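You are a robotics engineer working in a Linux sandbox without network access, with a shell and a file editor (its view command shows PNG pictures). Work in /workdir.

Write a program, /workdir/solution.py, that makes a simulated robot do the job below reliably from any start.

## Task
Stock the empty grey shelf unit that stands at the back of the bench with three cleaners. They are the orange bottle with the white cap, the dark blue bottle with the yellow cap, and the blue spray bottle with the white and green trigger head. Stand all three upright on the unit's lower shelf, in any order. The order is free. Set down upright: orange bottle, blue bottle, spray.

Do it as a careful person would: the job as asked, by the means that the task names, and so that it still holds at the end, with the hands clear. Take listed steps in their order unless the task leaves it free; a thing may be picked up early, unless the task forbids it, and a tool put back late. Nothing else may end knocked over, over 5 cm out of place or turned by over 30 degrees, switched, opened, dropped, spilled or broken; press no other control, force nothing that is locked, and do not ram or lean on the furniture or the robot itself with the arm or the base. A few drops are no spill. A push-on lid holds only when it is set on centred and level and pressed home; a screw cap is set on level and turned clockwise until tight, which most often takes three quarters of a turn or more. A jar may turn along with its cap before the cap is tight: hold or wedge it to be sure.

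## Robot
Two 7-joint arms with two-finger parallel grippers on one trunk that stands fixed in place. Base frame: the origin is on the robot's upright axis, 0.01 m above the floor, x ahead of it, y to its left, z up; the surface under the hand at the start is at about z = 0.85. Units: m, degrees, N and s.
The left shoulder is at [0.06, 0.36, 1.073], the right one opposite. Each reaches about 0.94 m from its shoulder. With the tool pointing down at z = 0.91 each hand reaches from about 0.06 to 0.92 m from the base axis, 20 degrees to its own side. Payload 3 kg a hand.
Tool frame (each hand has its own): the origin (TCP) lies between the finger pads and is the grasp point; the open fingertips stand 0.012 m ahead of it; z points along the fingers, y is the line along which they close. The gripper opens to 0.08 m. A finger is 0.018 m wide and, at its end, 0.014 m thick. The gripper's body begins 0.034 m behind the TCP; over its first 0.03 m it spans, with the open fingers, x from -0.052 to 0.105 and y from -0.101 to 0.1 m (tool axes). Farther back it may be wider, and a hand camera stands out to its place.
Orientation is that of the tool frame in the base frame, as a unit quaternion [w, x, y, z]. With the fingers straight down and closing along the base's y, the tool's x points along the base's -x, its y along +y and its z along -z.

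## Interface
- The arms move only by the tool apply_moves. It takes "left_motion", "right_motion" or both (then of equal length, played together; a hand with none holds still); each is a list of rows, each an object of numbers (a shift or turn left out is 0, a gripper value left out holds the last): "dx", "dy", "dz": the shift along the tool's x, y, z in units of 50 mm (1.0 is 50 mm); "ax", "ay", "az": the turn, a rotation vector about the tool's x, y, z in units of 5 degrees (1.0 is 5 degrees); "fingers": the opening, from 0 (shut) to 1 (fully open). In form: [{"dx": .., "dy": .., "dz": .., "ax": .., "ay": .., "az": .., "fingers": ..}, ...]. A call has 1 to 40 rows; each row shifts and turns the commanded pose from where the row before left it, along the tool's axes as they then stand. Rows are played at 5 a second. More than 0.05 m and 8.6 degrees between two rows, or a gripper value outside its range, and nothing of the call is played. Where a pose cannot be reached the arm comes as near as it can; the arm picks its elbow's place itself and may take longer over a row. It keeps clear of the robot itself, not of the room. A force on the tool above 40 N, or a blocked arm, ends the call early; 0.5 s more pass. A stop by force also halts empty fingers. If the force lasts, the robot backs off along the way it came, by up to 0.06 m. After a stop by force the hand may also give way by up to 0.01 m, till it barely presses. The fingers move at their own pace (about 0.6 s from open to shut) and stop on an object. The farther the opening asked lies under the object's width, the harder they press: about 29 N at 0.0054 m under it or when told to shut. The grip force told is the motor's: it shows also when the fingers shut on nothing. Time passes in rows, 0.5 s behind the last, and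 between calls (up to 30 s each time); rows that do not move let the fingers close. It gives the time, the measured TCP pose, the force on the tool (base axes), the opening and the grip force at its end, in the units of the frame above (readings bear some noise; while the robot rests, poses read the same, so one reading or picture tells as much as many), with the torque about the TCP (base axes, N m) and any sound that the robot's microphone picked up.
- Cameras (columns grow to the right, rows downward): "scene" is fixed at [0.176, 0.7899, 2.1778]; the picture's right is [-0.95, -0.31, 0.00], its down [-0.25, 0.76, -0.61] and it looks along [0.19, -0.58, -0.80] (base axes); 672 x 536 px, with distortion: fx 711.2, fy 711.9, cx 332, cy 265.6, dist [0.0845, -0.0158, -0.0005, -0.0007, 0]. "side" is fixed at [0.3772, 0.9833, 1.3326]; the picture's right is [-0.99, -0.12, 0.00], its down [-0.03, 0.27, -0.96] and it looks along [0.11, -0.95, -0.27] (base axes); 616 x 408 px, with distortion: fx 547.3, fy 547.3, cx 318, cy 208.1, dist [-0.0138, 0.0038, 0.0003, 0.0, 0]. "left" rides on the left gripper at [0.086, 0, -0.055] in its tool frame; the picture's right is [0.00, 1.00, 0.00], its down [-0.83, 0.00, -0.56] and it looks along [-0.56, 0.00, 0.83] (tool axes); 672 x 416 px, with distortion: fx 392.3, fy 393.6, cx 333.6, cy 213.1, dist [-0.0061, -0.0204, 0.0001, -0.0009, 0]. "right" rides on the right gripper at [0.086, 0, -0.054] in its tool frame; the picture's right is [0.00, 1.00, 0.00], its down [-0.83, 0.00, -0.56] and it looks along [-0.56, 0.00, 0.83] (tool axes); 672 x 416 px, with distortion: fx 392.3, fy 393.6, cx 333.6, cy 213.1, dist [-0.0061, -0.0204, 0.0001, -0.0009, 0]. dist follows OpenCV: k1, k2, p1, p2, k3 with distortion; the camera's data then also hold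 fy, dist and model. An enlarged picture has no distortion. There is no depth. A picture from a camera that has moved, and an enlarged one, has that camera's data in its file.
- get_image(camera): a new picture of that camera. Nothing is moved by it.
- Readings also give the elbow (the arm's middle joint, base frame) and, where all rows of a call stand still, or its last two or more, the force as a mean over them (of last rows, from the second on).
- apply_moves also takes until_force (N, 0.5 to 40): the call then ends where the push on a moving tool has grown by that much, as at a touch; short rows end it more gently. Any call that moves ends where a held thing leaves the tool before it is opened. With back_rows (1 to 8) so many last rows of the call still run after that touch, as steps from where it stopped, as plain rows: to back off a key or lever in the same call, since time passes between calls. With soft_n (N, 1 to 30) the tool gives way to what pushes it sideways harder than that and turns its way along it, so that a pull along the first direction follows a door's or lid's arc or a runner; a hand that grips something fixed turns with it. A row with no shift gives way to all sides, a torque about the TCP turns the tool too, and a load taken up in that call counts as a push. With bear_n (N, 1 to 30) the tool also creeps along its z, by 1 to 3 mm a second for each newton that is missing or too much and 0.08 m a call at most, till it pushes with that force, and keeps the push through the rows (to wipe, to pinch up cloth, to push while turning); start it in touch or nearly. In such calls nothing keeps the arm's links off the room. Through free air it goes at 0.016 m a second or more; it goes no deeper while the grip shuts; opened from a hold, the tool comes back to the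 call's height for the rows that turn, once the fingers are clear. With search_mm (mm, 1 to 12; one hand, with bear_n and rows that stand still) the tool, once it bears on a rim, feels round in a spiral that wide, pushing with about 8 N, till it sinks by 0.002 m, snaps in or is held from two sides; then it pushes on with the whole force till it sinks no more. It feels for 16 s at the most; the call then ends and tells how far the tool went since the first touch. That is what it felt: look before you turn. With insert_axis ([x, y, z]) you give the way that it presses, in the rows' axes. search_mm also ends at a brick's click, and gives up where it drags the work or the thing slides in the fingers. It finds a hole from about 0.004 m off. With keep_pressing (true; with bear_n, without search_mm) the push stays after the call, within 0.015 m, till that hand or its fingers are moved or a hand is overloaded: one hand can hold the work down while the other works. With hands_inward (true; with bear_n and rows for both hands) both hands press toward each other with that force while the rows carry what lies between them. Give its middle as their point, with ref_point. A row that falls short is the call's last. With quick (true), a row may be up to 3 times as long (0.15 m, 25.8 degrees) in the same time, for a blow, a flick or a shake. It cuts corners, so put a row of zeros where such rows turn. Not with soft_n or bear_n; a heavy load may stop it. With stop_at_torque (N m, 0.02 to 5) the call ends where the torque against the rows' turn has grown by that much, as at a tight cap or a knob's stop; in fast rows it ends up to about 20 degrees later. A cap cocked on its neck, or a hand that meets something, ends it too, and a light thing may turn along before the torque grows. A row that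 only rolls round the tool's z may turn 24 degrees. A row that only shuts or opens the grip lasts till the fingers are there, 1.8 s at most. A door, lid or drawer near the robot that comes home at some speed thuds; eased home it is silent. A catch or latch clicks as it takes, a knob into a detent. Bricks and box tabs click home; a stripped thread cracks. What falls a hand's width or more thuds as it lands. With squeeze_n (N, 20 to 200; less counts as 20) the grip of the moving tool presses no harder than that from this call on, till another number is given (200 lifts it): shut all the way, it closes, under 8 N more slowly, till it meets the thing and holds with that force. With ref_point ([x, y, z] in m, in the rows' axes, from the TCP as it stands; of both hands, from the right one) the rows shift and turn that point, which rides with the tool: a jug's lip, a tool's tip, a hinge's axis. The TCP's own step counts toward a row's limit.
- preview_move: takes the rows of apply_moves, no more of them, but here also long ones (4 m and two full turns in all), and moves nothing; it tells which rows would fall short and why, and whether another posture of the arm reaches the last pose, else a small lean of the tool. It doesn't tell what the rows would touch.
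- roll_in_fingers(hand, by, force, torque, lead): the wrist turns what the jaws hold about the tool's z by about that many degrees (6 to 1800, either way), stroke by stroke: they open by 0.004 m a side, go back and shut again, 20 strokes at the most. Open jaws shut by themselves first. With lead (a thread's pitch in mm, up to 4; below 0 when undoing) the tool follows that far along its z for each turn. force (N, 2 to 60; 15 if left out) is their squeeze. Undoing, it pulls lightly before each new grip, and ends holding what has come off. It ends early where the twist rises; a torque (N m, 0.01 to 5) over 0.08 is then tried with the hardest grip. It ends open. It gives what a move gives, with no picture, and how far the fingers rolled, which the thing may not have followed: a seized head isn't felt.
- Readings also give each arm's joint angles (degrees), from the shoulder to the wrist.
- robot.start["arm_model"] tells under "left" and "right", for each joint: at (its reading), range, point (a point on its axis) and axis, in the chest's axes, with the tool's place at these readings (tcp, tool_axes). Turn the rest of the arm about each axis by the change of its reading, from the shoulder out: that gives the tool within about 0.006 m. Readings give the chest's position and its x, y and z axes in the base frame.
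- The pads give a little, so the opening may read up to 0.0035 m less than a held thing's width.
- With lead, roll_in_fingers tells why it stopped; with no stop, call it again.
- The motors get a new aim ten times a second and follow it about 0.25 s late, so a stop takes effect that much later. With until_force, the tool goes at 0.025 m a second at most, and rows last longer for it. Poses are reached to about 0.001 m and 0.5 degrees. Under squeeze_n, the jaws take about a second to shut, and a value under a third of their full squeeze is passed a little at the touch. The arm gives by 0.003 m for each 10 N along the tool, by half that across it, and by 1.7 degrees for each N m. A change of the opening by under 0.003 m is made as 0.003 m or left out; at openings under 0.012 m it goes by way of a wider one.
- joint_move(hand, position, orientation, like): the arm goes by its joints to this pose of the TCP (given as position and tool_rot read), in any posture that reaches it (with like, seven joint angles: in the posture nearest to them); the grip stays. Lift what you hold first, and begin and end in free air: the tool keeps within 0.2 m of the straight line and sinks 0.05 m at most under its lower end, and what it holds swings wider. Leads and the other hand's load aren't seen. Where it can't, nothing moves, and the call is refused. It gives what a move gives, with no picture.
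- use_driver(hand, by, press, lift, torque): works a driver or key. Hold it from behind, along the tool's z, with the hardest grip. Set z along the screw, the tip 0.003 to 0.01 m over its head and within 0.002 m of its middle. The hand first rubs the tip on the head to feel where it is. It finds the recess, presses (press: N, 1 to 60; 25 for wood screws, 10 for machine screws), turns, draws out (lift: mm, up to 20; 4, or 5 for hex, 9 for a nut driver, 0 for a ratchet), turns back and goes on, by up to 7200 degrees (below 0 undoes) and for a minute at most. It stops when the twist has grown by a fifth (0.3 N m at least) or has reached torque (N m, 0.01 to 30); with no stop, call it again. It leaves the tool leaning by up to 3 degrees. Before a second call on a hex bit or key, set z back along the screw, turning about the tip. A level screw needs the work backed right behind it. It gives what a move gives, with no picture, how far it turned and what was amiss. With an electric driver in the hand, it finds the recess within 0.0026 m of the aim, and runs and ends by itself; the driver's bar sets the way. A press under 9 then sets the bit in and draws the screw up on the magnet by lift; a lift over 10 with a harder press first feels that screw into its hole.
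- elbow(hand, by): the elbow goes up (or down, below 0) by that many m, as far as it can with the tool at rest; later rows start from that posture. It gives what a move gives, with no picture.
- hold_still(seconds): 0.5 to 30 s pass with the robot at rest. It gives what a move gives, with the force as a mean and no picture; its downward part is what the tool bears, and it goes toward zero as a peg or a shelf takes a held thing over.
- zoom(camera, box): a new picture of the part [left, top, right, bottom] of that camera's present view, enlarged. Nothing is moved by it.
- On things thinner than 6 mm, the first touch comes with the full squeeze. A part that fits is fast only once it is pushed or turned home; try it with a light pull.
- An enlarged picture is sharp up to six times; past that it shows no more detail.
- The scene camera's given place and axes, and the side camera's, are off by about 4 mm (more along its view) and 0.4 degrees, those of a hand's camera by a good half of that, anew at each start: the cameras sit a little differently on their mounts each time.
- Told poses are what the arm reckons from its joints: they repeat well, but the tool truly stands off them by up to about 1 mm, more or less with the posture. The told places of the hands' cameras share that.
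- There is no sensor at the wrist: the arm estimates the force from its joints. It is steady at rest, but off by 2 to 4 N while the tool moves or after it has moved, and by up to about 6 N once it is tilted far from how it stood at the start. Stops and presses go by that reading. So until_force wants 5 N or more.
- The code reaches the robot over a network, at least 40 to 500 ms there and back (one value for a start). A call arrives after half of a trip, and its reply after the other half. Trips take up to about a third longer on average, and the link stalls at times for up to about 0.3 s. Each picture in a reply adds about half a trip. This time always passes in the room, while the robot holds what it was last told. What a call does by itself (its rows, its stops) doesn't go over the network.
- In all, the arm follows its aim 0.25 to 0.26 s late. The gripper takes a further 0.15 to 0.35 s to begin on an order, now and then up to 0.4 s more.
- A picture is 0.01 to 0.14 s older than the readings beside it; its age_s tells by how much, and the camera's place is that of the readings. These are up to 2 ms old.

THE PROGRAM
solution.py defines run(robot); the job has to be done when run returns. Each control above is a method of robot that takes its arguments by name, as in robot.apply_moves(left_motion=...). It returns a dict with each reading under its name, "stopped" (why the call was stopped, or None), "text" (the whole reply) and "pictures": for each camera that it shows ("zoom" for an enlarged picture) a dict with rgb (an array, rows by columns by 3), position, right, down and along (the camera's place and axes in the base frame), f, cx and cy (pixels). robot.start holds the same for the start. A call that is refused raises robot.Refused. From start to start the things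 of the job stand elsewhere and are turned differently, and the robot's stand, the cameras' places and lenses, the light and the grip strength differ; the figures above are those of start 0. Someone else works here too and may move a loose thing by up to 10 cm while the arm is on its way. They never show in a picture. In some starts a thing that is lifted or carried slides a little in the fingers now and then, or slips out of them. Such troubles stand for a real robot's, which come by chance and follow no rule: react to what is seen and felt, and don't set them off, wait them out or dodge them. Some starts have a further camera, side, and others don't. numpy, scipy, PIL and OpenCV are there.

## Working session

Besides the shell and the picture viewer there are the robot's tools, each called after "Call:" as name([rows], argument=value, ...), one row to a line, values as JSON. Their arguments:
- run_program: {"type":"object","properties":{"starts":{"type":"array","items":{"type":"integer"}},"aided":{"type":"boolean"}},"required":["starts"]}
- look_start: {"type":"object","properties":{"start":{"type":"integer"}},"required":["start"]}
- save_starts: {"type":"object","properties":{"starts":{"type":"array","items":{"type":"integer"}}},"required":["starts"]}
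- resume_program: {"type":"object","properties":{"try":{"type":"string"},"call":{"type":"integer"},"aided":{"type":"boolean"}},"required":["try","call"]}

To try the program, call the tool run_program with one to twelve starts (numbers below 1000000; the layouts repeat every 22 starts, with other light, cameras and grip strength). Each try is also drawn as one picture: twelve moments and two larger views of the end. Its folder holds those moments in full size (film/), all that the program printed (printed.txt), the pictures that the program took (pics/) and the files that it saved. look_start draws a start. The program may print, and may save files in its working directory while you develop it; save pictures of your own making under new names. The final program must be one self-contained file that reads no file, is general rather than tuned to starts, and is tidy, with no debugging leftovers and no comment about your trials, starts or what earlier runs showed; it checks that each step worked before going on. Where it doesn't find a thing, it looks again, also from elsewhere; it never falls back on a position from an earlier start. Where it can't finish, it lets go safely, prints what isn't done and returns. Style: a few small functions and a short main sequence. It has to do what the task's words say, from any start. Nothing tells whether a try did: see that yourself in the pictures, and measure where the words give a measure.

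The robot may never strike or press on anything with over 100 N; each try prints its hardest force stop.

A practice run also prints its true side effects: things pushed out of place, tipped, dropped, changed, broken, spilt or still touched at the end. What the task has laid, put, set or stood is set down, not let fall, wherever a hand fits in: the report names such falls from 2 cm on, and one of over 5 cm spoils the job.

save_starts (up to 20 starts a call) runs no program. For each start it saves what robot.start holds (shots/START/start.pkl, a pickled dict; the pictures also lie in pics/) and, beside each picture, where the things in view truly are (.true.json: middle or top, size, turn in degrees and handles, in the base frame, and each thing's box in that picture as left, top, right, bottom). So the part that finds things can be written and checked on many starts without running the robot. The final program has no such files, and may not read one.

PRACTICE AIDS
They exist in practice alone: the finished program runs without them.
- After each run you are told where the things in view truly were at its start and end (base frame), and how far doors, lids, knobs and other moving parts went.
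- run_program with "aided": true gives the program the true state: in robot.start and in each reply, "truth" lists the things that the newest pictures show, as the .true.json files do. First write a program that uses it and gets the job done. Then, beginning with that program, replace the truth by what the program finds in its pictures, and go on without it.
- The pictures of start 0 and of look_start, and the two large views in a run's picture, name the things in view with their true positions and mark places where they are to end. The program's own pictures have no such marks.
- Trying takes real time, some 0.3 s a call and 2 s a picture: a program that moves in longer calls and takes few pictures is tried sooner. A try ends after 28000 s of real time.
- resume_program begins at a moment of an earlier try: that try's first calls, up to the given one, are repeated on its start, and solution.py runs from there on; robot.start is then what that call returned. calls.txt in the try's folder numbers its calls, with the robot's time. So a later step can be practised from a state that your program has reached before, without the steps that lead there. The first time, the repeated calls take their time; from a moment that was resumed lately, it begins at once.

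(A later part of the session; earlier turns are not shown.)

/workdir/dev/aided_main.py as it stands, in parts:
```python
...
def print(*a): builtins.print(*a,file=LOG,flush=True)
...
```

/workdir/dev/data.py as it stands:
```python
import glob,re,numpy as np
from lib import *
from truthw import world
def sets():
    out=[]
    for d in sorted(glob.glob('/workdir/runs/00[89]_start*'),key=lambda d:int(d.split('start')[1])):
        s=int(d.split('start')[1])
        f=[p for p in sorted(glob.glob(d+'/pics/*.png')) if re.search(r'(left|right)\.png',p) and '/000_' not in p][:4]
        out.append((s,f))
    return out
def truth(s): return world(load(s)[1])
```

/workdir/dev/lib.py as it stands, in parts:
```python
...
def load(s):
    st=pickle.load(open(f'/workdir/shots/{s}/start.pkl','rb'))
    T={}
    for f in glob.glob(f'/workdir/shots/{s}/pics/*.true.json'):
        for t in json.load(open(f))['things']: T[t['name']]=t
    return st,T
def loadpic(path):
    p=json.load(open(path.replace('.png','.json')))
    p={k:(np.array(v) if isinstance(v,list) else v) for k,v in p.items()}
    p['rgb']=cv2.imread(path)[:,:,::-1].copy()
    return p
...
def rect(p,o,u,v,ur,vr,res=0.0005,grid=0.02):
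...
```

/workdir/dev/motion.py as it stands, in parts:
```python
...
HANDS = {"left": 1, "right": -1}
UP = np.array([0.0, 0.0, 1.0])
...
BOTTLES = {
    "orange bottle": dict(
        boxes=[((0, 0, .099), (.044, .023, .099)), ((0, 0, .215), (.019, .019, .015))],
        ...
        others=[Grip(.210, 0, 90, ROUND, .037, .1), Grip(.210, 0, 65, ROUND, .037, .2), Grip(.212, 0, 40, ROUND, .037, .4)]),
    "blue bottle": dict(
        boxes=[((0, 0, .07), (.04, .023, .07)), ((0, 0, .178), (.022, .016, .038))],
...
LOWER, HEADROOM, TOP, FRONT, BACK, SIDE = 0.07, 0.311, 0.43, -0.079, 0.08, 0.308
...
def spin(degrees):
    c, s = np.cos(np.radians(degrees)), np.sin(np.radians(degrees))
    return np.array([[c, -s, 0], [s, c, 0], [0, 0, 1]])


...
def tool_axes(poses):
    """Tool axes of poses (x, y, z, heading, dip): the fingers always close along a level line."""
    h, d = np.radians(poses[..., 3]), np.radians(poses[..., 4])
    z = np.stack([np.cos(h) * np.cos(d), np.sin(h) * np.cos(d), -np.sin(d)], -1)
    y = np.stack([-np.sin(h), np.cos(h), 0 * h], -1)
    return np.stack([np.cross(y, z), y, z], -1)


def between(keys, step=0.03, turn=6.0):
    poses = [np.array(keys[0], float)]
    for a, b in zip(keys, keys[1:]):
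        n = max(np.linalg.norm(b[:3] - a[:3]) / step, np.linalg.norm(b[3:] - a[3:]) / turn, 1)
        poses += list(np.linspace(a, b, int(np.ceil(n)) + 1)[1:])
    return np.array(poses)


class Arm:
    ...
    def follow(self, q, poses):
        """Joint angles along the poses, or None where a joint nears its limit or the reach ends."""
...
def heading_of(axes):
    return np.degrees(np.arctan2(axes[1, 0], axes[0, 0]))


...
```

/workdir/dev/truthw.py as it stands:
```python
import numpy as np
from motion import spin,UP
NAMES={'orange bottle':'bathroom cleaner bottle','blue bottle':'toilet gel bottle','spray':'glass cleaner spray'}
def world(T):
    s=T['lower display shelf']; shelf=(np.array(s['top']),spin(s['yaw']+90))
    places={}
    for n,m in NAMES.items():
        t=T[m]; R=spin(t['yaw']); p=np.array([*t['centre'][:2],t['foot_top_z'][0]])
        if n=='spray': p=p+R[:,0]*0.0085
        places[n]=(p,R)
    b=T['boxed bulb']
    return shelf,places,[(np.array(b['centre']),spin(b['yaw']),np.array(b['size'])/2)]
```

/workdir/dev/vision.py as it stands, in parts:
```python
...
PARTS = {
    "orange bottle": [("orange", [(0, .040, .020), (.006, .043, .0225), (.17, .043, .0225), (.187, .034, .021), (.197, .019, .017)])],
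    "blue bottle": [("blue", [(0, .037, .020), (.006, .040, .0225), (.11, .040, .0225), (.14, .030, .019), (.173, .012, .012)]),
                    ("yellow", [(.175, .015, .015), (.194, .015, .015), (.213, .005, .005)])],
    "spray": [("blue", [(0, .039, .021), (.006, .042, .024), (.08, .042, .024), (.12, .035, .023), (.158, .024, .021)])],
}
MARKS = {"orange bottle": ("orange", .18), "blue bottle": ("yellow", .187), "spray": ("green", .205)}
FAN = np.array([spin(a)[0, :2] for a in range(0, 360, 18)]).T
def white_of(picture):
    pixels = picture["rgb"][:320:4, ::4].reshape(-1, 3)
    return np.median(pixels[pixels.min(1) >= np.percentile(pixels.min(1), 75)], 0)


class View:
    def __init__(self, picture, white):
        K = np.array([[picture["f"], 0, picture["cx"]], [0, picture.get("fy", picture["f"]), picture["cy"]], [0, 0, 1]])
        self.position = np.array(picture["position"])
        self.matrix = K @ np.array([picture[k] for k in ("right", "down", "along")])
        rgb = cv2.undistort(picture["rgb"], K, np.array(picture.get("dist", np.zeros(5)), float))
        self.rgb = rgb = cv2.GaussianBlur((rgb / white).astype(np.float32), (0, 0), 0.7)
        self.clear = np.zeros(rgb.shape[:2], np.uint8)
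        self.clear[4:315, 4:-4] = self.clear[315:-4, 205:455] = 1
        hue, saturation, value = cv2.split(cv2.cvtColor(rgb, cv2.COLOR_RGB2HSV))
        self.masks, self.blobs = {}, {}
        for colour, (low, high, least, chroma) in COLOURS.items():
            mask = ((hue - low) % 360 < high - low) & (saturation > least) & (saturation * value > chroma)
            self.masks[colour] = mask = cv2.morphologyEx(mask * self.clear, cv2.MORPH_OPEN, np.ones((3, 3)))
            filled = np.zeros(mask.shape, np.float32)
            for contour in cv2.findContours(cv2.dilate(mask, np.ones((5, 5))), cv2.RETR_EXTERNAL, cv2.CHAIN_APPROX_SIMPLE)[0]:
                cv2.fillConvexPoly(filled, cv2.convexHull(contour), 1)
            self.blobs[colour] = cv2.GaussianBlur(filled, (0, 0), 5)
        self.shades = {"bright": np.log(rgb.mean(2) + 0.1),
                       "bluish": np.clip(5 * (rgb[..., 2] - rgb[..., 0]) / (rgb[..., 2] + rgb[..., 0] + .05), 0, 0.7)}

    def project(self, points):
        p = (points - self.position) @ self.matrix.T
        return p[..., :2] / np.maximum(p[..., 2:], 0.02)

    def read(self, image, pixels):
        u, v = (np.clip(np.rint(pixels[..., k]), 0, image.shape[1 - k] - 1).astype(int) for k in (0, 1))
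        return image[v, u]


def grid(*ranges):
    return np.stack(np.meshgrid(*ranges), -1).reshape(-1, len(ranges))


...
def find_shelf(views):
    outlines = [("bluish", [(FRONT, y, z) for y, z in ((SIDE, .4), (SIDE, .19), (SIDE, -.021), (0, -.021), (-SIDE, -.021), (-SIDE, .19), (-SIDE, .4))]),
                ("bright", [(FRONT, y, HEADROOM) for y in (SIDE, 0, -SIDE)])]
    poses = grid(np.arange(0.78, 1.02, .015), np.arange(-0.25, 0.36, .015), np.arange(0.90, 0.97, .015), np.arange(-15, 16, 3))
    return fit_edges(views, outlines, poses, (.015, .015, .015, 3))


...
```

```bash
cd /workdir/dev; cat >> vision.py <<'E'


def rings(sections):
    c, s = np.array([spin(a)[:2, 0] for a in range(0, 360, 15)]).T
    c, s = (np.sign(v) * np.abs(v) ** SQUARE[0] for v in (c, s))
    return np.vstack([np.c_[a * c, b * s, z + 0 * c] for z, a, b in sections])

SQUARE = [0.8]


def outline_errors(views, name, place, reach):
    """A function that tells, in pixels, how far the bottle's outlines at a place lie off its colours near this one."""
    seen = []
    for view, (colour, sections) in itertools.product(views, PARTS[name]):
        points = rings(sections)
        pixels = view.project(place[0] + points @ place[1].T)
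        tips = pixels[(pixels @ FAN).argmax(0)]
        shown = view.read(view.clear, tips + 3 * FAN.T) > 0
        near = np.zeros_like(view.clear)
        hull = cv2.convexHull(np.clip(pixels, -3000, 3000).astype(np.int32))
        cv2.fillConvexPoly(near, hull, 1)
        scale = view.matrix[0] @ view.right / np.linalg.norm(place[0] + place[1] @ points.mean(0) - view.position)
        cv2.polylines(near, [hull], True, 1, int(2 * reach * scale) + 1)
        found = cv2.findNonZero(view.masks[colour] * near)
        extent = np.zeros(FAN.shape[1]) if found is None else (cv2.convexHull(found)[:, 0] @ FAN).max(0) + 0.5
        seen.append((view, points, FAN[:, shown], extent[shown], scale))

    def errors(foot, axes):
        return np.concatenate([((view.project(foot + points @ axes.T) @ fan).max(0) - extent) / scale
                               for view, points, fan, extent, scale in seen])
    return errors


def fit_bottle(views, name, place, standing, reaches=(0.02, 0.01, 0.006)):
    """The place that fits the outlines best, and the share of them that it explains."""
    free = np.eye(6)[[0, 1, 5]] if standing else np.eye(6)

    def moved(x):
        axes = Rotation.from_rotvec((x @ free)[3:] * 15).as_matrix() @ place[1]
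        return place[0] + (x @ free)[:3] + 0.09 * (place[1] - axes)[:, 2], axes

    for reach in reaches:
        errors = outline_errors(views, name, place, reach)
        if len(errors(*place)) < 8:
            return place, 0
        place = moved(least_squares(lambda x: errors(*moved(x)), np.zeros(len(free)), loss="cauchy", f_scale=reach / 4,
                                    x_scale=0.01, diff_step=None, max_nfev=25).x)
    return place, np.mean(1 / (1 + (errors(*place) / 0.004) ** 2))


def likeness(views, name, feet, ups):
    """How much of the bottle's colours the pictures show along its axis, for each foot and direction."""
    probes = [(PARTS[name][0][0], z) for z in (.015, .05, .085, .12, .15)] + [MARKS[name]] * 2
    shown = hits = 0
    for view, (colour, height) in itertools.product(views, probes):
        pixels = view.project(feet + height * ups)
        shown, hits = shown + view.read(view.clear, pixels), hits + view.read(view.blobs[colour] * view.clear, pixels)
    return hits / (shown + 4.0)


def resting_places(shelf, standing):
    """Feet and axis directions of a bottle that stands, or that lies or leans, on the bench or the lower board."""
    step = 0.01 if standing else 0.02
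    spots = np.vstack([grid(np.arange(-0.75, FRONT, step), np.arange(-0.65, 0.4, step), [-LOWER]),
                       grid(np.arange(FRONT, BACK, step), np.arange(-SIDE, SIDE, step), [0])])
    spots = shelf[0] + spots @ shelf[1].T
    ups = [UP] if standing else [spin(a) @ (np.cos(rise), 0, np.sin(rise)) for a in range(0, 360, 15) for rise in (0, 0.4)]
    return np.tile(spots + UP * (0 if standing else 0.023), (len(ups), 1)), np.repeat(ups, len(spots), 0)


def find_bottle(views, name, shelf):
    fits = []
    for standing in (True, False):
        feet, ups = resting_places(shelf, standing)
        score = likeness(views, name, feet, ups)
        for _ in range(3):
            k = np.argmax(score)
            if score[k] < 0.3:
                break
            across = np.array([0, 1.0, 0]) if standing else np.cross(UP, ups[k]) / np.hypot(*ups[k, :2])
            axes = np.c_[across, np.cross(ups[k], across), ups[k]]
            for roll in (0, 60, 120):
                place, share = fit_bottle(views, name, (feet[k], axes @ spin(roll)), standing)
                fits.append((share, likeness(views, name, place[0], place[1][:, 2]), standing, place))
            score[(np.linalg.norm(feet - feet[k], axis=1) < 0.06) & (ups @ ups[k] > 0.7)] = 0
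    return sorted(fits, key=lambda f: -f[0] * f[1])
E
sed -i 's/        self.position = np.array(picture\["position"\])/        self.position, self.right = np.array(picture["position"]), np.array(picture["right"])/' vision.py
cat > tbot.py <<'E'
import sys,time
from data import *
from vision import *
np.set_printoptions(precision=1,suppress=True,linewidth=150)
for s,fs in sets():
    shelf,places,cl=truth(s); t0=time.time()
    views=[View(p,white_of(p)) for p in map(loadpic,fs)]
    sh,q=find_shelf(views); out=[]
    for n in places:
        F=find_bottle(views,n,sh)
        if not F: out.append(n[:3]+' none'); continue
        a,l,st,pl=F[0]; ly=[f for f in F if not f[2]]; other=[f[0]*f[1] for f in F if np.linalg.norm(f[3][0]-places[n][0])>0.03]
        out.append(f"{n[:3]} {'S' if st else 'L'} {(pl[0]-places[n][0])[:2]*1000} {(heading_of(pl[1])-heading_of(places[n][1])+90)%180-90:3.0f} q{a:.2f} l{l:.2f} o{max(other+[0]):.2f}")
    print(s,f'{time.time()-t0:.0f}s',' | '.join(out),flush=True)
E
OMP_NUM_THREADS=1 python3 tbot.py
```

```text
0 2s ora S [ 2.4 -6.6]   2 q0.60 l0.78 o0.33 | blu S [-1.2 -3.1]  -7 q0.67 l0.46 o0.30 | spr L [19.7 28.9]  38 q0.53 l0.47 o0.25
1 3s ora S [-2.  -0.6]   3 q0.67 l0.77 o0.29 | blu S [-2.3  2.3]   6 q0.61 l0.70 o0.21 | spr L [11.8 -8.9]  -9 q0.70 l0.82 o0.27
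2 3s ora L [0.4 0.4]   1 q0.70 l0.77 o0.44 | blu S [-1.8  4.3]  -1 q0.78 l0.55 o0.16 | spr L [ 8.5 21.8]  12 q0.56 l0.66 o0.28
3 3s ora S [1.3 0.9]   0 q0.64 l0.76 o0.40 | blu S [0.2 3.1]  -1 q0.68 l0.77 o0.19 | spr S [ 1.3 -1.3] -14 q0.59 l0.82 o0.31
4 3s ora L [ 2.  -0.4]  -4 q0.70 l0.76 o0.35 | blu S [-0.8 -5.1]   2 q0.63 l0.81 o0.25 | spr L [36.9 -6.5] -60 q0.65 l0.81 o0.52
5 3s ora L [ 1.  12.5]  -0 q0.68 l0.75 o0.36 | blu S [2.  1.3]   8 q0.62 l0.77 o0.18 | spr S [3.9 1.4]   9 q0.58 l0.74 o0.34
6 3s ora S [ 1.4 -3.6]  -1 q0.68 l0.77 o0.41 | blu S [ 1.2 -0.4]   1 q0.63 l0.74 o0.26 | spr L [-5.5  6.3]  41 q0.50 l0.44 o0.20
7 3s ora S [-1.6 -2.5]  -3 q0.57 l0.76 o0.43 | blu S [-1.7 -1.1]   7 q0.63 l0.67 o0.14 | spr S [-5.2  2. ]  71 q0.46 l0.71 o0.20
8 3s ora S [ 2.5 -4.7]  -4 q0.66 l0.69 o0.35 | blu S [ 1.1 -4.9]   5 q0.62 l0.76 o0.29 | spr S [  9.6 -10.6] -30 q0.49 l0.69 o0.28
9 3s ora L [ 6.1 14.8]  -4 q0.75 l0.78 o0.39 | blu S [-1.7  3.9]   9 q0.74 l0.72 o0.21 | spr L [-378.2 -317.2] -22 q0.91 l0.60 o0.54
10 3s ora S [-2.1  2.5] -17 q0.65 l0.70 o0.32 | blu L [-3.8  4.6]   3 q0.61 l0.78 o0.16 | spr S [2.  0.8] -27 q0.47 l0.71 o0.25
11 3s ora S [0.6 2.7]  15 q0.61 l0.76 o0.38 | blu L [ 0.2 -6.9]  -6 q0.70 l0.84 o0.20 | spr S [-3.1  0.5]  16 q0.44 l0.74 o0.27
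12 3s ora S [ 0.9 -2.7]  -3 q0.70 l0.73 o0.42 | blu S [ 2.3 -1.2]   0 q0.65 l0.74 o0.26 | spr L [29.5 13.8] -11 q0.57 l0.82 o0.47
13 3s ora S [-0.9 -0.7]   6 q0.63 l0.74 o0.40 | blu S [ 2.  -2.1]   4 q0.55 l0.48 o0.17 | spr L [ 27.1 -29.7] -20 q0.50 l0.59 o0.30
14 3s ora L [ 0.6 -0.5]   4 q0.76 l0.74 o0.31 | blu L [ -8.2 -17.1]  -2 q0.97 l0.56 o0.30 | spr L [ -89.3 -292.9]  67 q0.90 l0.45 o0.41
15 3s ora L [-2.  -0.3]   2 q0.70 l0.74 o0.30 | blu L [-4.7 -6.9]  -1 q0.84 l0.48 o0.22 | spr L [ 17.3 -18.9]  44 q0.49 l0.66 o0.33
16 3s ora L [2.2 0.2]  -5 q0.70 l0.65 o0.36 | blu S [ 1.3 -0.8]  -3 q0.66 l0.64 o0.17 | spr L [ 27.  -12.3]  49 q0.52 l0.76 o0.40
17 3s ora S [-4.1  0.1]  -2 q0.58 l0.80 o0.29 | blu S [ 2.1 -9.8] -14 q0.64 l0.71 o0.23 | spr S [-118.9 -442.9] -30 q0.59 l0.62 o0.37
18 3s ora S [-1.7 -3.7] -13 q0.62 l0.70 o0.30 | blu L [ 0.8 -2.2]   0 q0.61 l0.82 o0.20 | spr L [ -65.4 -358.5] -36 q0.50 l0.48 o0.24
19 3s ora L [ 16.9 -18.3]  -1 q0.65 l0.77 o0.33 | blu S [-2.4 -0.8]  -3 q0.62 l0.84 o0.21 | spr L [ -65.6 -118.5]  -4 q0.69 l0.55 o0.38
20 3s ora S [ 2.2 -4.6]  -6 q0.70 l0.78 o0.30 | blu S [ 0.8 -3.4]  -5 q0.59 l0.78 o0.20 | spr S [  8.1 -11. ] -22 q0.46 l0.72 o0.26
21 3s ora L [-133.3   71.4] -77 q0.81 l0.57 o0.46 | blu L [ 7.6 -2.7]  -8 q0.67 l0.71 o0.16 | spr S [  81.4 -245.7]  24 q0.45 l0.53 o0.24
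```

```bash
cd /workdir/dev; cat > ov.py <<'E'
from data import *
from vision import *
def crop(v,name,pl,size=150,out=220):
    c=v.project(pl[0]+pl[1][:,2]*0.11); 
    if not v.read(v.clear,c): return None
    size=int(0.30*392/np.linalg.norm(pl[0]+pl[1][:,2]*0.11-v.position)); k=out/size
    M=np.array([[-k,0,out/2+k*c[0]],[0,-k,out/2+k*c[1]]])
    im=cv2.warpAffine(np.clip(v.rgb*170,0,255).astype(np.uint8)[...,::-1],M,(out,out))
    for col,sec in PARTS[name]:
        m=cv2.warpAffine(v.masks[col]*255,M,(out,out))>127
        cv2.drawContours(im,cv2.findContours(m.astype(np.uint8),cv2.RETR_LIST,1)[0],-1,(0,255,255),1)
        px=v.project(pl[0]+rings(sec)@pl[1].T)@M[:,:2].T+M[:,2]
        cv2.polylines(im,[cv2.convexHull(px.round().astype(np.int32))],True,(255,0,255),1)
    return im
def sheet(ims,cols=7,f='a.png'):
    ims=[i for i in ims if i is not None]
    while len(ims)%cols: ims.append(0*ims[0])
    cv2.imwrite(f,np.vstack([np.hstack(ims[i:i+cols]) for i in range(0,len(ims),cols)]))
if __name__=='__main__':
    import sys
    ims=[]
    for s,fs in sets():
        if str(s) not in sys.argv[2:]: continue
        pl=truth(s)[1][sys.argv[1]]
        ims+=[crop(View(p,white_of(p)),sys.argv[1],pl) for p in map(loadpic,fs)]
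    sheet(ims)
E
OMP_NUM_THREADS=1 python3 ov.py spray 0 4 6 7 9 10 14 17 18 21
```

```text
(no output)
```

View /workdir/dev/a.png

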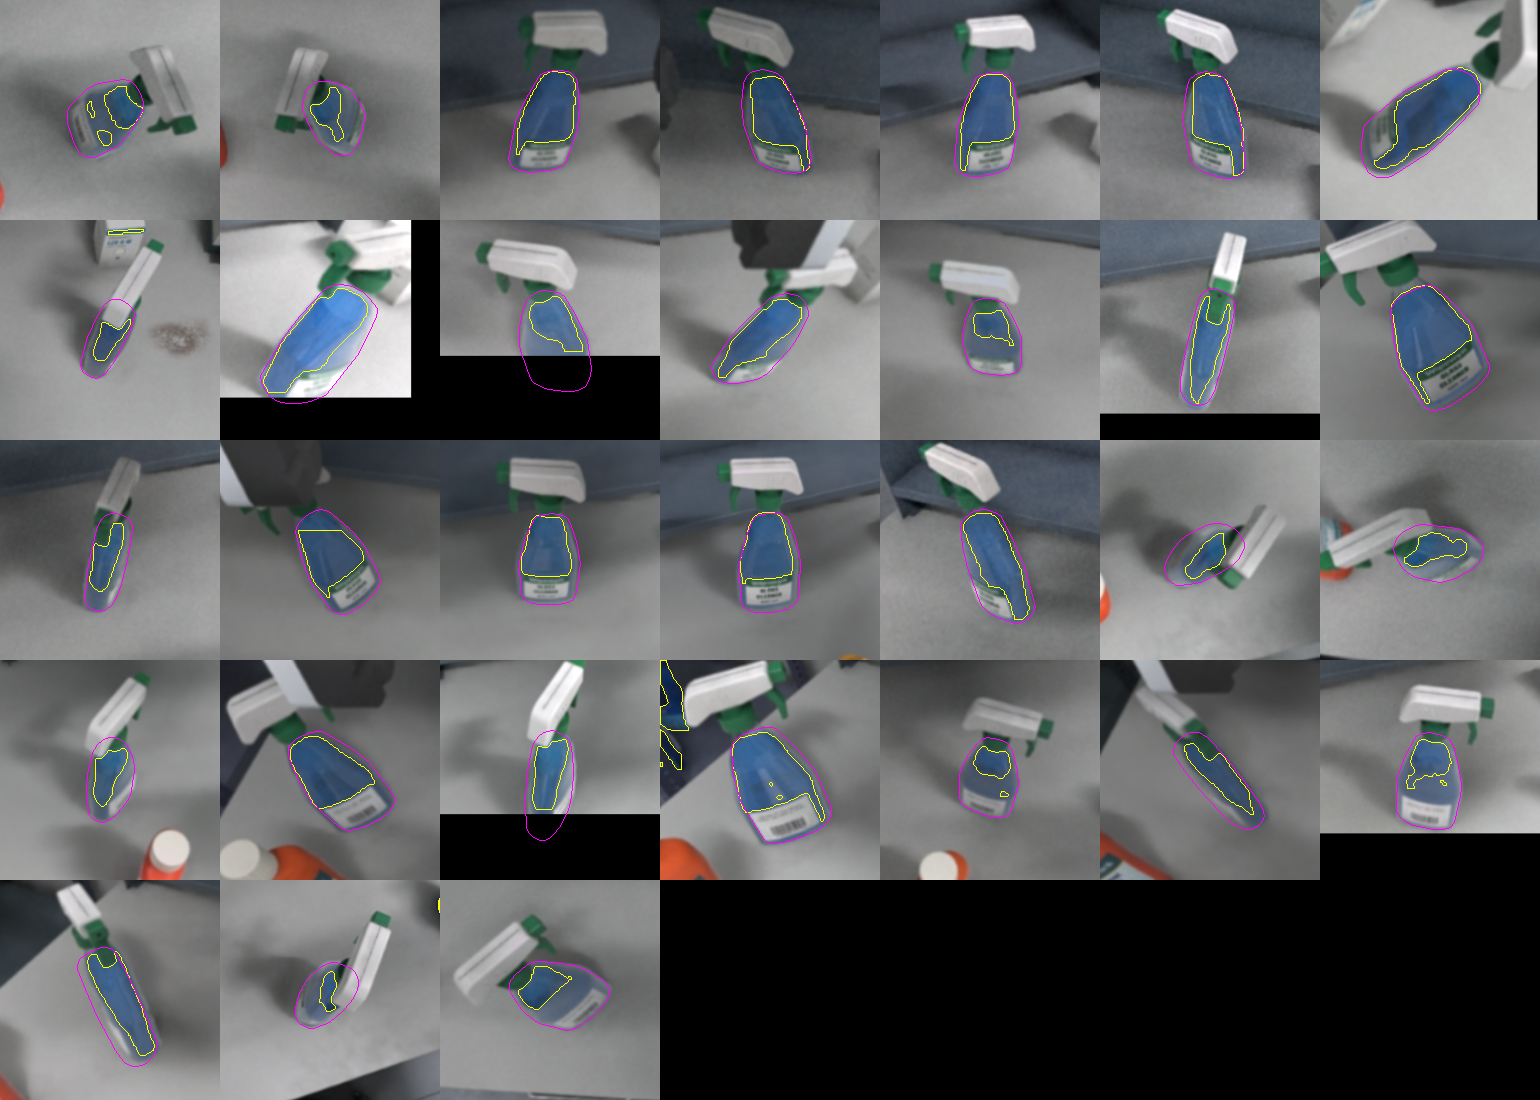

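```bash
cd /workdir/dev; cat > vision.py <<'E'
from motion import *

# Hue from and to, least saturation and least chroma, after white balance.
COLOURS = {"orange": (-12, 22, .40, .20), "yellow": (27, 55, .50, .25), "green": (120, 172, .35, .10),
           "blue": (198, 235, .30, .18)}
# Colours along each bottle's axis, by height.
PROBES = {"orange bottle": [("orange", z) for z in (.02, .06, .10, .14, .18)],
          "blue bottle": [("blue", z) for z in (.03, .08, .12, .15)] + [("yellow", .187)] * 2,
          "spray": [("blue", z) for z in (.07, .10, .125, .15)] + [("green", .205)] * 2}
# Convex parts: the shade they have more of than their surroundings, and rings (z, half width, half thickness, x).
PARTS = {
    "orange bottle": [("red", [(0, .040, .020, 0), (.006, .043, .0225, 0), (.17, .043, .0225, 0), (.187, .034, .021, 0), (.197, .019, .017, 0)]),
                      ("bright", [(.2, .018, .018, 0), (.23, .018, .018, 0)])],
    "blue bottle": [("blue", [(0, .037, .020, 0), (.006, .040, .0225, 0), (.11, .040, .0225, 0), (.14, .030, .019, 0), (.173, .012, .012, 0)]),
                    ("red", [(.175, .014, .014, 0), (.194, .014, .014, 0), (.213, .004, .004, .006)])],
    "spray": [("blue", [(.003, .039, .021, 0), (.08, .039, .021, 0), (.12, .032, .020, 0), (.158, .021, .018, 0)]),
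              ("green", [(.196, .015, .015, 0), (.215, .015, .015, 0)]),
              ("green", [(.239, .007, .009, -.051), (.255, .007, .009, -.051)]),
              ("bright", [(.233, .044, .012, -.001), (.258, .040, .012, -.005)])],
}


def white_of(picture):
    pixels = picture["rgb"][:320:4, ::4].reshape(-1, 3)
    return np.median(pixels[pixels.min(1) >= np.percentile(pixels.min(1), 75)], 0)


class View:
    def __init__(self, picture, white):
        K = np.array([[picture["f"], 0, picture["cx"]], [0, picture.get("fy", picture["f"]), picture["cy"]], [0, 0, 1]])
        self.position, self.f = np.array(picture["position"]), picture["f"]
        self.matrix = K @ np.array([picture[k] for k in ("right", "down", "along")])
        rgb = cv2.undistort(picture["rgb"], K, np.array(picture.get("dist", np.zeros(5)), float))
        self.rgb = rgb = cv2.GaussianBlur((rgb / white).astype(np.float32), (0, 0), 0.7)
        self.clear = np.zeros(rgb.shape[:2], np.uint8)
        self.clear[4:315, 4:-4] = self.clear[315:-4, 205:455] = 1
        hue, saturation, value = cv2.split(cv2.cvtColor(rgb, cv2.COLOR_RGB2HSV))
        self.blobs = {}
        for colour, (low, high, least, chroma) in COLOURS.items():
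            mask = ((hue - low) % 360 < high - low) & (saturation > least) & (saturation * value > chroma)
            mask = cv2.dilate(cv2.erode(mask * self.clear, np.ones((3, 3))), np.ones((7, 7)))
            for contour in cv2.findContours(mask, cv2.RETR_EXTERNAL, cv2.CHAIN_APPROX_SIMPLE)[0]:
                cv2.fillConvexPoly(mask, cv2.convexHull(contour), 1)
            self.blobs[colour] = cv2.GaussianBlur(mask.astype(np.float32), (0, 0), 5) * self.clear
        r, g, b = cv2.split(rgb)
        self.shades = {"bright": np.log((r + g + b) / 3 + 0.1), "red": 2 * (r - b), "blue": 2 * (b - r), "green": 2 * (2 * g - r - b),
                       "slate": np.clip(5 * (b - r) / (b + r + .05), 0, 0.7)}
        self.slopes = {}

    def project(self, points):
        p = (points - self.position) @ self.matrix.T
        return p[..., :2] / np.maximum(p[..., 2:], 0.02)

    def read(self, image, pixels):
        u, v = (np.clip(np.rint(pixels[..., k]), 0, image.shape[1 - k] - 1).astype(int) for k in (0, 1))
        return image[v, u]

    def steps(self, shade, blur, pixels, ways):
        """From 0 to 1: how clearly the shade steps up along these unit directions at these pixels."""
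        if (shade, blur) not in self.slopes:
            down, right = np.gradient(cv2.GaussianBlur(self.shades[shade], (0, 0), blur))
            self.slopes[shade, blur] = (right + 1j * down) * self.clear * blur
        slope = self.read(self.slopes[shade, blur], pixels) * np.conj(ways)
        step = np.maximum(slope.real - np.abs(slope.imag), 0)
        return step / (step + 0.1)


def grid(*ranges):
    return np.stack(np.meshgrid(*ranges), -1).reshape(-1, len(ranges))


def leftward(a, b):
    """Unit directions, as complex numbers, to the left of the lines from pixels a to pixels b."""
    way = (b - a) @ np.array([-1j, 1])
    return way / (np.abs(way) + 1e-9)


def edge_support(views, outlines, poses, blur):
    """How well an upright thing's outlines, which have more of a shade on their left, fit at each (x, y, z, turn)."""
    axes = Rotation.from_euler("z", poses[:, 3:], degrees=True).as_matrix().transpose(0, 2, 1)
    support = []
    for view, (shade, corners) in itertools.product(views, outlines):
        for a, b in zip(corners, corners[1:]):
            pixels = view.project(poses[:, None, :3] + np.linspace(a, b, 12)[1:-1] @ axes)
            support.append(view.steps(shade, blur, pixels, leftward(pixels[:, :1], pixels[:, -1:])).mean(1))
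    return np.mean(support, 0)


def fit_edges(views, outlines, poses, steps):
    best = poses[np.argmax(edge_support(views, outlines, poses, 4))]
    for shrink, blur in ((0.5, 3), (0.25, 2), (0.12, 1.5), (0.06, 1.5)):
        poses = best + np.unique(grid(*[np.arange(-3, 4)] * 4) * steps, axis=0) * shrink
        support = edge_support(views, outlines, poses, blur)
        best = poses[np.argmax(support)]
    return (best[:3], spin(best[3])), support.max()


def find_shelf(views):
    outlines = [("slate", [(FRONT, y, z) for y, z in ((SIDE, .4), (SIDE, .19), (SIDE, -.021), (0, -.021), (-SIDE, -.021), (-SIDE, .19), (-SIDE, .4))]),
                ("bright", [(FRONT, y, HEADROOM) for y in (SIDE, 0, -SIDE)])]
    poses = grid(np.arange(0.78, 1.02, .015), np.arange(-0.25, 0.36, .015), np.arange(0.90, 0.97, .015), np.arange(-15, 16, 3))
    return fit_edges(views, outlines, poses, (.015, .015, .015, 3))


def find_carton(views, shelf):
    lid = [(.03 * x, .03 * y, .115) for x, y in ((1, 1), (-1, 1), (-1, -1), (1, -1), (1, 1))]
    spots = shelf[0] + grid(np.arange(-0.6, -0.1, .008), np.arange(-0.42, 0.3, .008), [-LOWER]) @ shelf[1].T
    poses = np.vstack([np.c_[spots, np.full(len(spots), turn)] for turn in range(0, 90, 15)])
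    return fit_edges(views, [("bright", lid)], poses, (.01, .01, 0, 15))


SQUARE = [0.8]
CIRCLE = np.array([spin(a)[:2, 0] for a in range(0, 360, 15)])
def rings(sections):
    oval = np.sign(CIRCLE) * np.abs(CIRCLE) ** SQUARE[0]
    return np.vstack([np.c_[oval * (a, b) + (x, 0), np.full(len(oval), z)] for z, a, b, x in sections])


def outline_matches(view, name, place, reach):
    """Points of the bottle's outlines in a view, the planes through the edges seen near them, and their clarity."""
    free = view.clear.copy()
    parts = [(shade, place[0] + rings(sections) @ place[1].T) for shade, sections in PARTS[name]]
    for shade, points in sorted(parts, key=lambda part: np.linalg.norm(part[1].mean(0) - view.position)):
        pixels = np.clip(view.project(points), -3000, 3000)
        hull = cv2.convexHull(pixels.astype(np.float32), clockwise=True, returnPoints=False)[:, 0]
        loop = np.r_[hull, hull[0]]
        scale = view.f / np.linalg.norm(points.mean(0) - view.position)
        length = np.r_[0, np.cumsum(np.linalg.norm(np.diff(pixels[loop], axis=0), axis=1))]
        at = np.arange(0, length[-1], 0.005 * scale)
        outline = np.stack([np.interp(at, length, c) for c in points[loop].T], -1)
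        inward = leftward(pixels[loop[:-1]], pixels[loop[1:]])[np.searchsorted(length, at, "right") - 1]
        shown = view.read(free, view.project(outline)) > 0
        cv2.fillConvexPoly(free, np.rint(pixels[hull]).astype(np.int32), 0)
        outline, inward = outline[shown], inward[shown]
        normals, offsets = np.c_[inward.real, inward.imag], np.linspace(-1, 1, 25)
        lines = view.project(outline)[:, None] + (reach * scale * offsets)[:, None] * normals[:, None]
        steps = view.steps(shade, 1.5, lines, inward[:, None]) * (1 - 0.4 * offsets ** 2)
        found = lines[np.arange(len(lines)), steps.argmax(1)]
        planes = np.c_[normals, -(normals * found).sum(1)] @ view.matrix
        planes /= np.linalg.norm(planes, axis=1, keepdims=True)
        yield np.c_[outline, planes, ((view.position - outline) * planes).sum(1), steps.max(1)]


def fit_bottle(views, name, place, standing, reaches=(.02, .015, .012, .008, .006, .004, .004)):
    """The place nearby at which the bottle's outlines fit the pictures best, and how well they do."""
    foot, axes = place
    free = np.eye(6)[[0, 1, 5]] if standing else np.eye(6)
    for reach in reaches:
        matches = np.vstack([m for view in views for m in outline_matches(view, name, (foot, axes), reach)])
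        points, planes, offsets, clarity = matches[:, :3], matches[:, 3:6], matches[:, 6], matches[:, 7]
        middle = foot + 0.12 * axes[:, 2]
        J, step = np.c_[planes, np.cross(points - middle, planes) / 0.05] @ free.T, np.zeros(len(free))
        for _ in range(4):
            weights = clarity ** 2 / (1 + ((offsets - J @ step) / (0.4 * reach)) ** 2)
            step = np.linalg.solve(J.T * weights @ J + 0.05 * np.eye(len(free)), J.T * weights @ offsets)
        turn = Rotation.from_rotvec((step @ free)[3:] / 0.05).as_matrix()
        foot, axes = middle + (step @ free)[:3] + turn @ (foot - middle), turn @ axes
    return (foot, axes), clarity.sum() / (len(clarity) + 40)


def likeness(views, name, feet, ups):
    """How much of the bottle's colours the pictures show along its axis, for each foot and direction."""
    shown = hits = 0
    for view, (colour, height) in itertools.product(views, PROBES[name]):
        pixels = view.project(feet + height * ups)
        shown, hits = shown + view.read(view.clear, pixels), hits + view.read(view.blobs[colour], pixels)
    return hits / (shown + 4.0)


def resting_places(shelf, standing):
    """Feet and axis directions of a bottle that stands, or that lies or leans, on the bench or the lower board."""
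    step = 0.01 if standing else 0.02
    spots = np.vstack([grid(np.arange(-0.75, FRONT, step), np.arange(-0.65, 0.4, step), [-LOWER]),
                       grid(np.arange(FRONT, BACK, step), np.arange(-SIDE, SIDE, step), [0])])
    spots = shelf[0] + spots @ shelf[1].T
    ups = [UP] if standing else [spin(a) @ (np.cos(rise), 0, np.sin(rise)) for a in range(0, 360, 15) for rise in (0, 0.4)]
    return np.tile(spots + UP * (0 if standing else 0.023), (len(ups), 1)), np.repeat(ups, len(spots), 0)


def find_bottle(views, name, shelf):
    fits = []
    for standing in (True, False):
        feet, ups = resting_places(shelf, standing)
        score = likeness(views, name, feet, ups)
        for _ in range(3):
            k = np.argmax(score)
            if score[k] < 0.2:
                break
            across = np.array([0, 1.0, 0]) if standing else np.cross(UP, ups[k]) / np.hypot(*ups[k, :2])
            axes = np.c_[across, np.cross(ups[k], across), ups[k]]
            for roll in range(0, 360, 45):
                place, share = fit_bottle(views, name, (feet[k], axes @ spin(roll)), standing)
                fits.append((share, likeness(views, name, place[0], place[1][:, 2]), standing, place))
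            score[(np.linalg.norm(feet - feet[k], axis=1) < 0.06) & (ups @ ups[k] > 0.7)] = 0
    return sorted(fits, key=lambda f: -f[0] * (1.1 if f[2] else 1))
E
sed -i 's/other=\[f\[0\]\*f\[1\] for/other=[f[0] for/' tbot.py
OMP_NUM_THREADS=1 python3 tbot.py
```

```text
0 3s ora S [ 1.5 -4.7]   8 q0.42 l0.71 o0.23 | blu S [-1.  -2.4]  -2 q0.29 l0.47 o0.21 | spr S [-2.1 -3.8]  -0 q0.27 l0.62 o0.22
1 4s ora S [-1.2  0.4]  -5 q0.46 l0.70 o0.18 | blu S [-1.4 -0.4]   4 q0.37 l0.69 o0.33 | spr S [-0.  -1.8]   1 q0.47 l0.81 o0.16
2 4s ora S [-3.9  4. ]  -3 q0.41 l0.71 o0.18 | blu S [-1.9  3. ]  -6 q0.38 l0.46 o0.37 | spr S [-4.7  3.5]  -1 q0.48 l0.66 o0.23
3 4s ora S [0.8 1.1]  -0 q0.43 l0.70 o0.22 | blu S [1.8 2.6]   0 q0.48 l0.75 o0.33 | spr S [-2.5  1.5]  -1 q0.47 l0.82 o0.24
4 3s ora S [-0.5 -2.3]   3 q0.41 l0.70 o0.24 | blu S [-0.7 -4.4]   5 q0.48 l0.80 o0.31 | spr S [-1.1 -2.5]  -0 q0.50 l0.82 o0.26
5 3s ora S [-1.2  1.3]  -5 q0.47 l0.67 o0.22 | blu S [4.2 1.1]   1 q0.48 l0.75 o0.33 | spr S [3.2 1.5]  -1 q0.45 l0.73 o0.30
6 3s ora S [ 0.7 -2.7]   0 q0.42 l0.71 o0.17 | blu S [ 1.5 -2.6]   1 q0.41 l0.72 o0.26 | spr S [ 1.3 -3.3]  -0 q0.39 l0.50 o0.17
7 3s ora S [-1.9 -0.2]  -1 q0.39 l0.69 o0.20 | blu S [-1.5 -1.1]   0 q0.41 l0.68 o0.28 | spr S [-0.8  0. ]  -1 q0.46 l0.77 o0.18
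8 3s ora S [ 3.5 -4.7]  -6 q0.45 l0.61 o0.21 | blu S [ 1.6 -3.5]   1 q0.40 l0.73 o0.34 | spr S [-5.2 -2. ]   1 q0.44 l0.75 o0.17
9 3s ora S [1.2 2.8]   4 q0.45 l0.71 o0.29 | blu S [-1.6  3.3]   3 q0.37 l0.42 o0.34 | spr S [-1.3  0.9]  -2 q0.46 l0.72 o0.27
10 3s ora S [-3.1  1.9]  -3 q0.45 l0.65 o0.24 | blu S [0.1 1.3]   1 q0.46 l0.79 o0.31 | spr S [-0.   3.3]  -1 q0.46 l0.77 o0.17
11 3s ora S [ 1.6 -2.1]  -5 q0.48 l0.72 o0.33 | blu S [ 1.2 -2.8]   2 q0.54 l0.83 o0.28 | spr S [ 0.8 -1.4]   0 q0.47 l0.79 o0.25
12 3s ora S [ 0.4 -1.5]  -4 q0.41 l0.69 o0.18 | blu S [ 0.2 -2.2]   2 q0.39 l0.72 o0.24 | spr S [-0.7 -1.3]   1 q0.40 l0.78 o0.15
13 3s ora S [-1.5 -2.8]   1 q0.43 l0.68 o0.15 | blu S [-2.   0.4]   1 q0.34 l0.51 o0.33 | spr S [-1.8 -1.6]  -1 q0.44 l0.68 o0.19
14 3s ora S [-0.2 -3.6]   4 q0.45 l0.67 o0.21 | blu S [-4.7 -5.7]  -1 q0.35 l0.32 o0.25 | spr S [-1.9 -1.6]   0 q0.33 l0.57 o0.30
15 3s ora S [-0.9  1.4]   4 q0.40 l0.68 o0.23 | blu S [-2.7 -3.1]  -3 q0.38 l0.45 o0.22 | spr S [-1.1 -2.4]   2 q0.34 l0.59 o0.23
16 3s ora S [0.9 0. ]   3 q0.42 l0.59 o0.14 | blu S [ 2.1 -0.3]  -0 q0.44 l0.61 o0.33 | spr S [ 2.1 -0.9]  -3 q0.39 l0.62 o0.23
17 3s ora S [-4.4  1.2]  -3 q0.47 l0.74 o0.24 | blu S [ 1.7 -0.3]  -2 q0.42 l0.71 o0.29 | spr S [-3.4 -0.5]   1 q0.47 l0.77 o0.29
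18 3s ora S [8.4 0.7] -11 q0.37 l0.66 o0.22 | blu S [ 0.2 -0.8]   5 q0.49 l0.80 o0.34 | spr S [ 3.4 -3. ]  -2 q0.37 l0.72 o0.20
19 3s ora S [ 1.9 -0.5]   8 q0.41 l0.70 o0.19 | blu S [-2.  -1.2]  -3 q0.55 l0.82 o0.31 | spr S [-0.8 -1.5]   2 q0.41 l0.69 o0.27
20 3s ora S [ 1.7 -2.1]  -2 q0.46 l0.71 o0.24 | blu S [ 2.1 -1.7]   0 q0.45 l0.78 o0.27 | spr S [ 2.1 -2.7]  -1 q0.41 l0.72 o0.20
21 3s ora S [ 0.7 -1.2]  -4 q0.48 l0.58 o0.30 | blu S [ 2.7 -1. ]   2 q0.50 l0.69 o0.26 | spr S [ 0.3 -3.3]   0 q0.34 l0.51 o0.25
```

```bash
cd /workdir/dev; cat > rack.py <<'E'
from data import *
from vision import *
ims=[]
for s,fs in sets():
    if s not in (1,4,8,10,11,21,14,17): continue
    o,R=truth(s)[0]
    p=[loadpic(f) for f in fs if 'left' in f]; p=min(p,key=lambda p:p['along'][2])
    a=rect(p,o*[1,1,0]+[0,0,-0.01],-R[:,1],R[:,0],(-1.0,-0.3),(-0.8,0.3),0.004,0.1)
    b=rect(p,o-[0,0,LOWER],-R[:,1],R[:,0],(-0.5,0.1),(-0.8,0.3),0.004,0.1)
    ims.append(np.hstack([a,b])); print(s,o)
cv2.imwrite('a.png',np.vstack([np.hstack(ims[:4]),np.hstack(ims[4:])]))
E
OMP_NUM_THREADS=1 python3 rack.py
```

```text
1 [ 0.925 -0.073  0.926]
4 [0.889 0.05  0.92 ]
8 [ 0.891 -0.006  0.933]
10 [0.888 0.083 0.928]
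11 [0.932 0.112 0.94 ]
14 [0.857 0.085 0.921]
17 [ 0.904 -0.021  0.937]
21 [0.891 0.227 0.937]
```

View /workdir/dev/a.png

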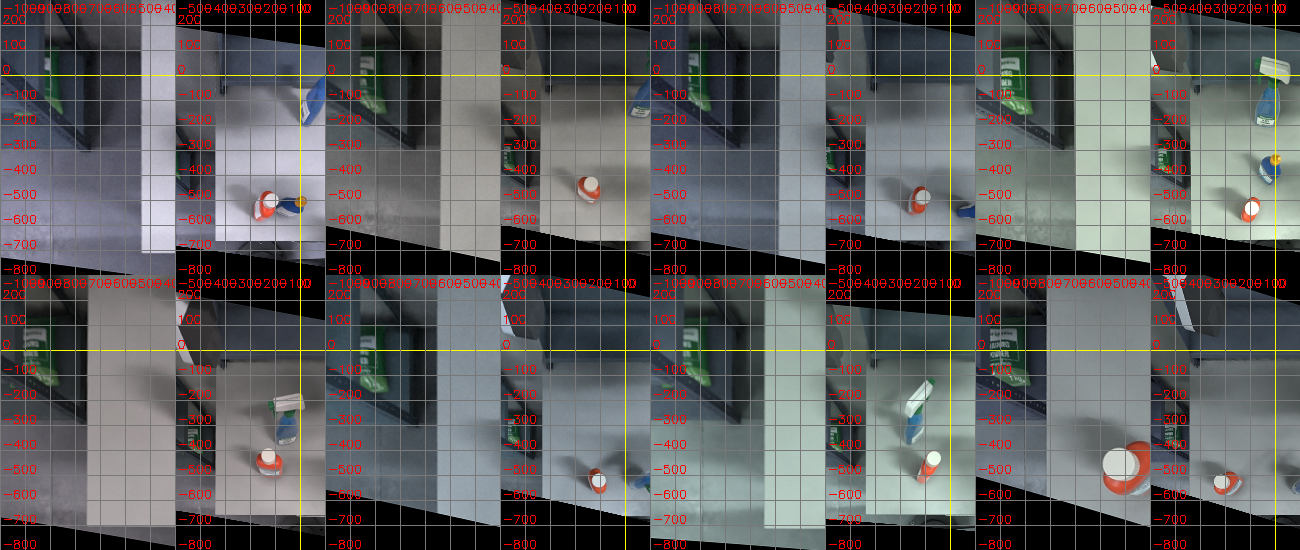

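```bash
cd /workdir/dev; cat > cover.py <<'E'
from data import *
from vision import *
st,T=load(0); arms={h:Arm(st,h) for h in HANDS}
G=grid(np.arange(.25,.81,.05),np.arange(-.4,.41,.05))
def vis(pose,P):
    A=tool_axes(pose); c=pose[:3]+A@(0.086,0,-0.055); M=np.array([A@(0,1,0),A@(-.83,0,-.56),A@(-.56,0,.83)])
    p=(P-c)@M.T; u=333+392*p[:,0]/p[:,2]; v=213+393*p[:,1]/p[:,2]
    return (p[:,2]>0)&(u>20)&(u<650)&(v>15)&((v<305)|((v<400)&(u>220)&(u<440))),c
def cover(poses,show=False):
    n=0; ob=0
    for p in poses:
        for s in (1,-1):
            q=np.array(p,float)*[1,s,1,s,1]
            a,c=vis(q,np.c_[G,np.full(len(G),.86)]); b,_=vis(q,np.c_[G,np.full(len(G),1.10)])
            ok=a&b; n=n+ok; ob=ob+ok*np.clip(np.hypot(*(G-c[:2]).T)/0.3,0.3,1)
    if show: print(n.reshape(-1,12).T[::-1,::-1]); print(ob.min())
    return np.mean(1-np.exp(-ob/1.0))+0.3*np.mean(n>=2)
B=(0.42,0.22,1.42,-18,72)
print(cover([(0.38,0.2,1.47,-10,103),B],True))
rng=np.random.default_rng(0); lo=np.array([.28,.2,1.38,-100,70]);hi=np.array([.62,.42,1.52,0,110])
for k in (1,2):
  for trial in range(2):
    best=rng.uniform(lo,hi,(k,5)); bs=0
    for i in range(2500):
        c=np.clip(best+rng.normal(size=(k,5))*(hi-lo)*rng.choice([.03,.1,.4])*(rng.random((k,5))<.4),lo,hi); s=cover([*c,B])
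        if s>bs and all(arms[h].follow(arms[h].zero,between([np.r_[st[h+'_position'],0,90],*(c*[1,HANDS[h],1,HANDS[h],1])])) is not None for h in HANDS): best,bs=c,s
    print(best.round(2).tolist(),bs)
  cover([*best,B],True)
E
OMP_NUM_THREADS=1 python3 cover.py
```

```text
[[2 2 2 2 2 2 2 2 2 2 2 2 2 2 2 2 2]
 [2 2 2 3 3 3 3 3 2 3 3 3 3 3 2 2 2]
 [2 2 2 3 3 3 3 3 4 3 3 3 3 3 3 2 2]
 [0 2 2 3 3 3 3 3 3 3 3 3 3 3 3 2 0]
 [1 1 2 2 2 3 3 3 2 3 3 3 2 2 2 1 1]
 [1 1 1 2 2 3 3 3 4 3 3 3 2 1 1 1 1]
 [1 1 1 1 2 3 2 2 2 2 2 3 2 1 1 1 1]
 [1 1 1 1 2 2 2 2 2 2 2 2 2 1 1 1 1]
 [1 1 1 1 1 2 2 2 2 2 2 2 1 1 1 1 1]
 [1 1 1 1 1 2 2 2 2 2 2 2 1 1 1 1 1]
 [1 1 1 1 1 1 2 2 2 2 2 1 1 1 1 1 1]
 [0 0 0 0 0 0 2 2 2 2 2 0 0 0 0 0 0]]
0.0
0.87485571370385
[[0.55, 0.42, 1.44, -100.0, 80.99]] 1.1276787509522144
[[0.28, 0.42, 1.52, -74.37, 84.2]] 1.1694450073077025
[[2 2 3 3 3 3 3 3 2 3 3 3 3 3 2 2 2]
 [3 4 4 3 3 3 3 3 2 3 3 3 3 3 3 3 3]
 [4 4 4 4 4 3 3 3 4 3 3 3 4 4 4 4 4]
 [2 4 4 4 4 4 4 3 4 3 4 4 4 4 4 4 2]
 [2 2 3 3 3 4 4 4 4 4 4 4 3 3 3 2 2]
 [2 2 2 3 3 3 3 3 4 3 3 3 3 2 2 2 2]
 [2 2 2 2 2 3 2 2 2 2 2 3 2 2 2 2 2]
 [1 2 2 2 2 2 2 2 2 2 2 2 2 2 2 2 1]
 [1 2 2 2 2 2 2 2 2 2 2 2 2 2 2 2 1]
 [1 2 2 2 2 2 2 2 2 2 2 2 2 2 2 2 1]
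 [1 2 2 2 2 2 2 2 2 2 2 2 2 2 2 2 1]
 [1 1 2 2 2 2 2 2 2 2 2 2 2 2 2 1 1]]
1.0
[[0.28, 0.42, 1.47, -55.65, 70.92], [0.28, 0.22, 1.52, -37.79, 82.42]] 1.2565099480541557
[[0.28, 0.27, 1.52, -39.51, 80.53], [0.44, 0.42, 1.51, -89.24, 85.19]] 1.2679907099681658
[[4 5 5 5 5 5 5 6 6 6 5 5 5 5 5 5 4]
 [4 5 5 5 5 5 5 6 6 6 5 5 5 5 5 5 4]
 [5 6 6 5 5 5 5 6 6 6 5 5 5 5 5 5 5]
 [2 5 6 6 6 6 6 6 6 6 6 6 6 6 6 6 2]
 [2 3 4 5 5 6 6 6 6 6 6 6 5 5 5 3 2]
 [2 4 4 5 5 5 5 5 6 5 5 5 5 4 4 4 2]
 [2 4 4 4 4 5 4 4 4 4 4 5 4 4 4 4 2]
 [2 3 3 4 4 4 4 4 4 4 4 4 4 4 3 3 2]
 [2 3 3 3 4 4 4 4 4 4 4 4 4 3 3 3 2]
 [2 3 3 3 3 4 4 4 4 4 4 4 3 3 3 3 2]
 [2 3 3 3 3 3 4 4 4 4 4 3 3 3 3 3 2]
 [2 3 3 3 3 3 3 4 4 4 3 3 3 3 3 3 2]]
2.0
```

Call:
save_starts(starts=[1001,5002,20003,70004,123456,345678,777777,999998])

```text
shots/1001: start.pkl, pics/000_scene.true.json, pics/000_right.true.json, pics/000_left.true.json, pics/000_side.true.json
shots/5002: start.pkl, pics/000_scene.true.json, pics/000_right.true.json, pics/000_left.true.json, pics/000_side.true.json
shots/20003: start.pkl, pics/000_scene.true.json, pics/000_right.true.json, pics/000_left.true.json, pics/000_side.true.json
shots/70004: start.pkl, pics/000_scene.true.json, pics/000_right.true.json, pics/000_left.true.json, pics/000_side.true.json
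shots/123456: start.pkl, pics/000_scene.true.json, pics/000_right.true.json, pics/000_left.true.json, pics/000_side.true.json
shots/345678: start.pkl, pics/000_scene.true.json, pics/000_right.true.json, pics/000_left.true.json, pics/000_side.true.json
shots/777777: start.pkl, pics/000_scene.true.json, pics/000_right.true.json, pics/000_left.true.json, pics/000_side.true.json
shots/999998: start.pkl, pics/000_scene.true.json, pics/000_right.true.json, pics/000_left.true.json, pics/000_side.true.json
```

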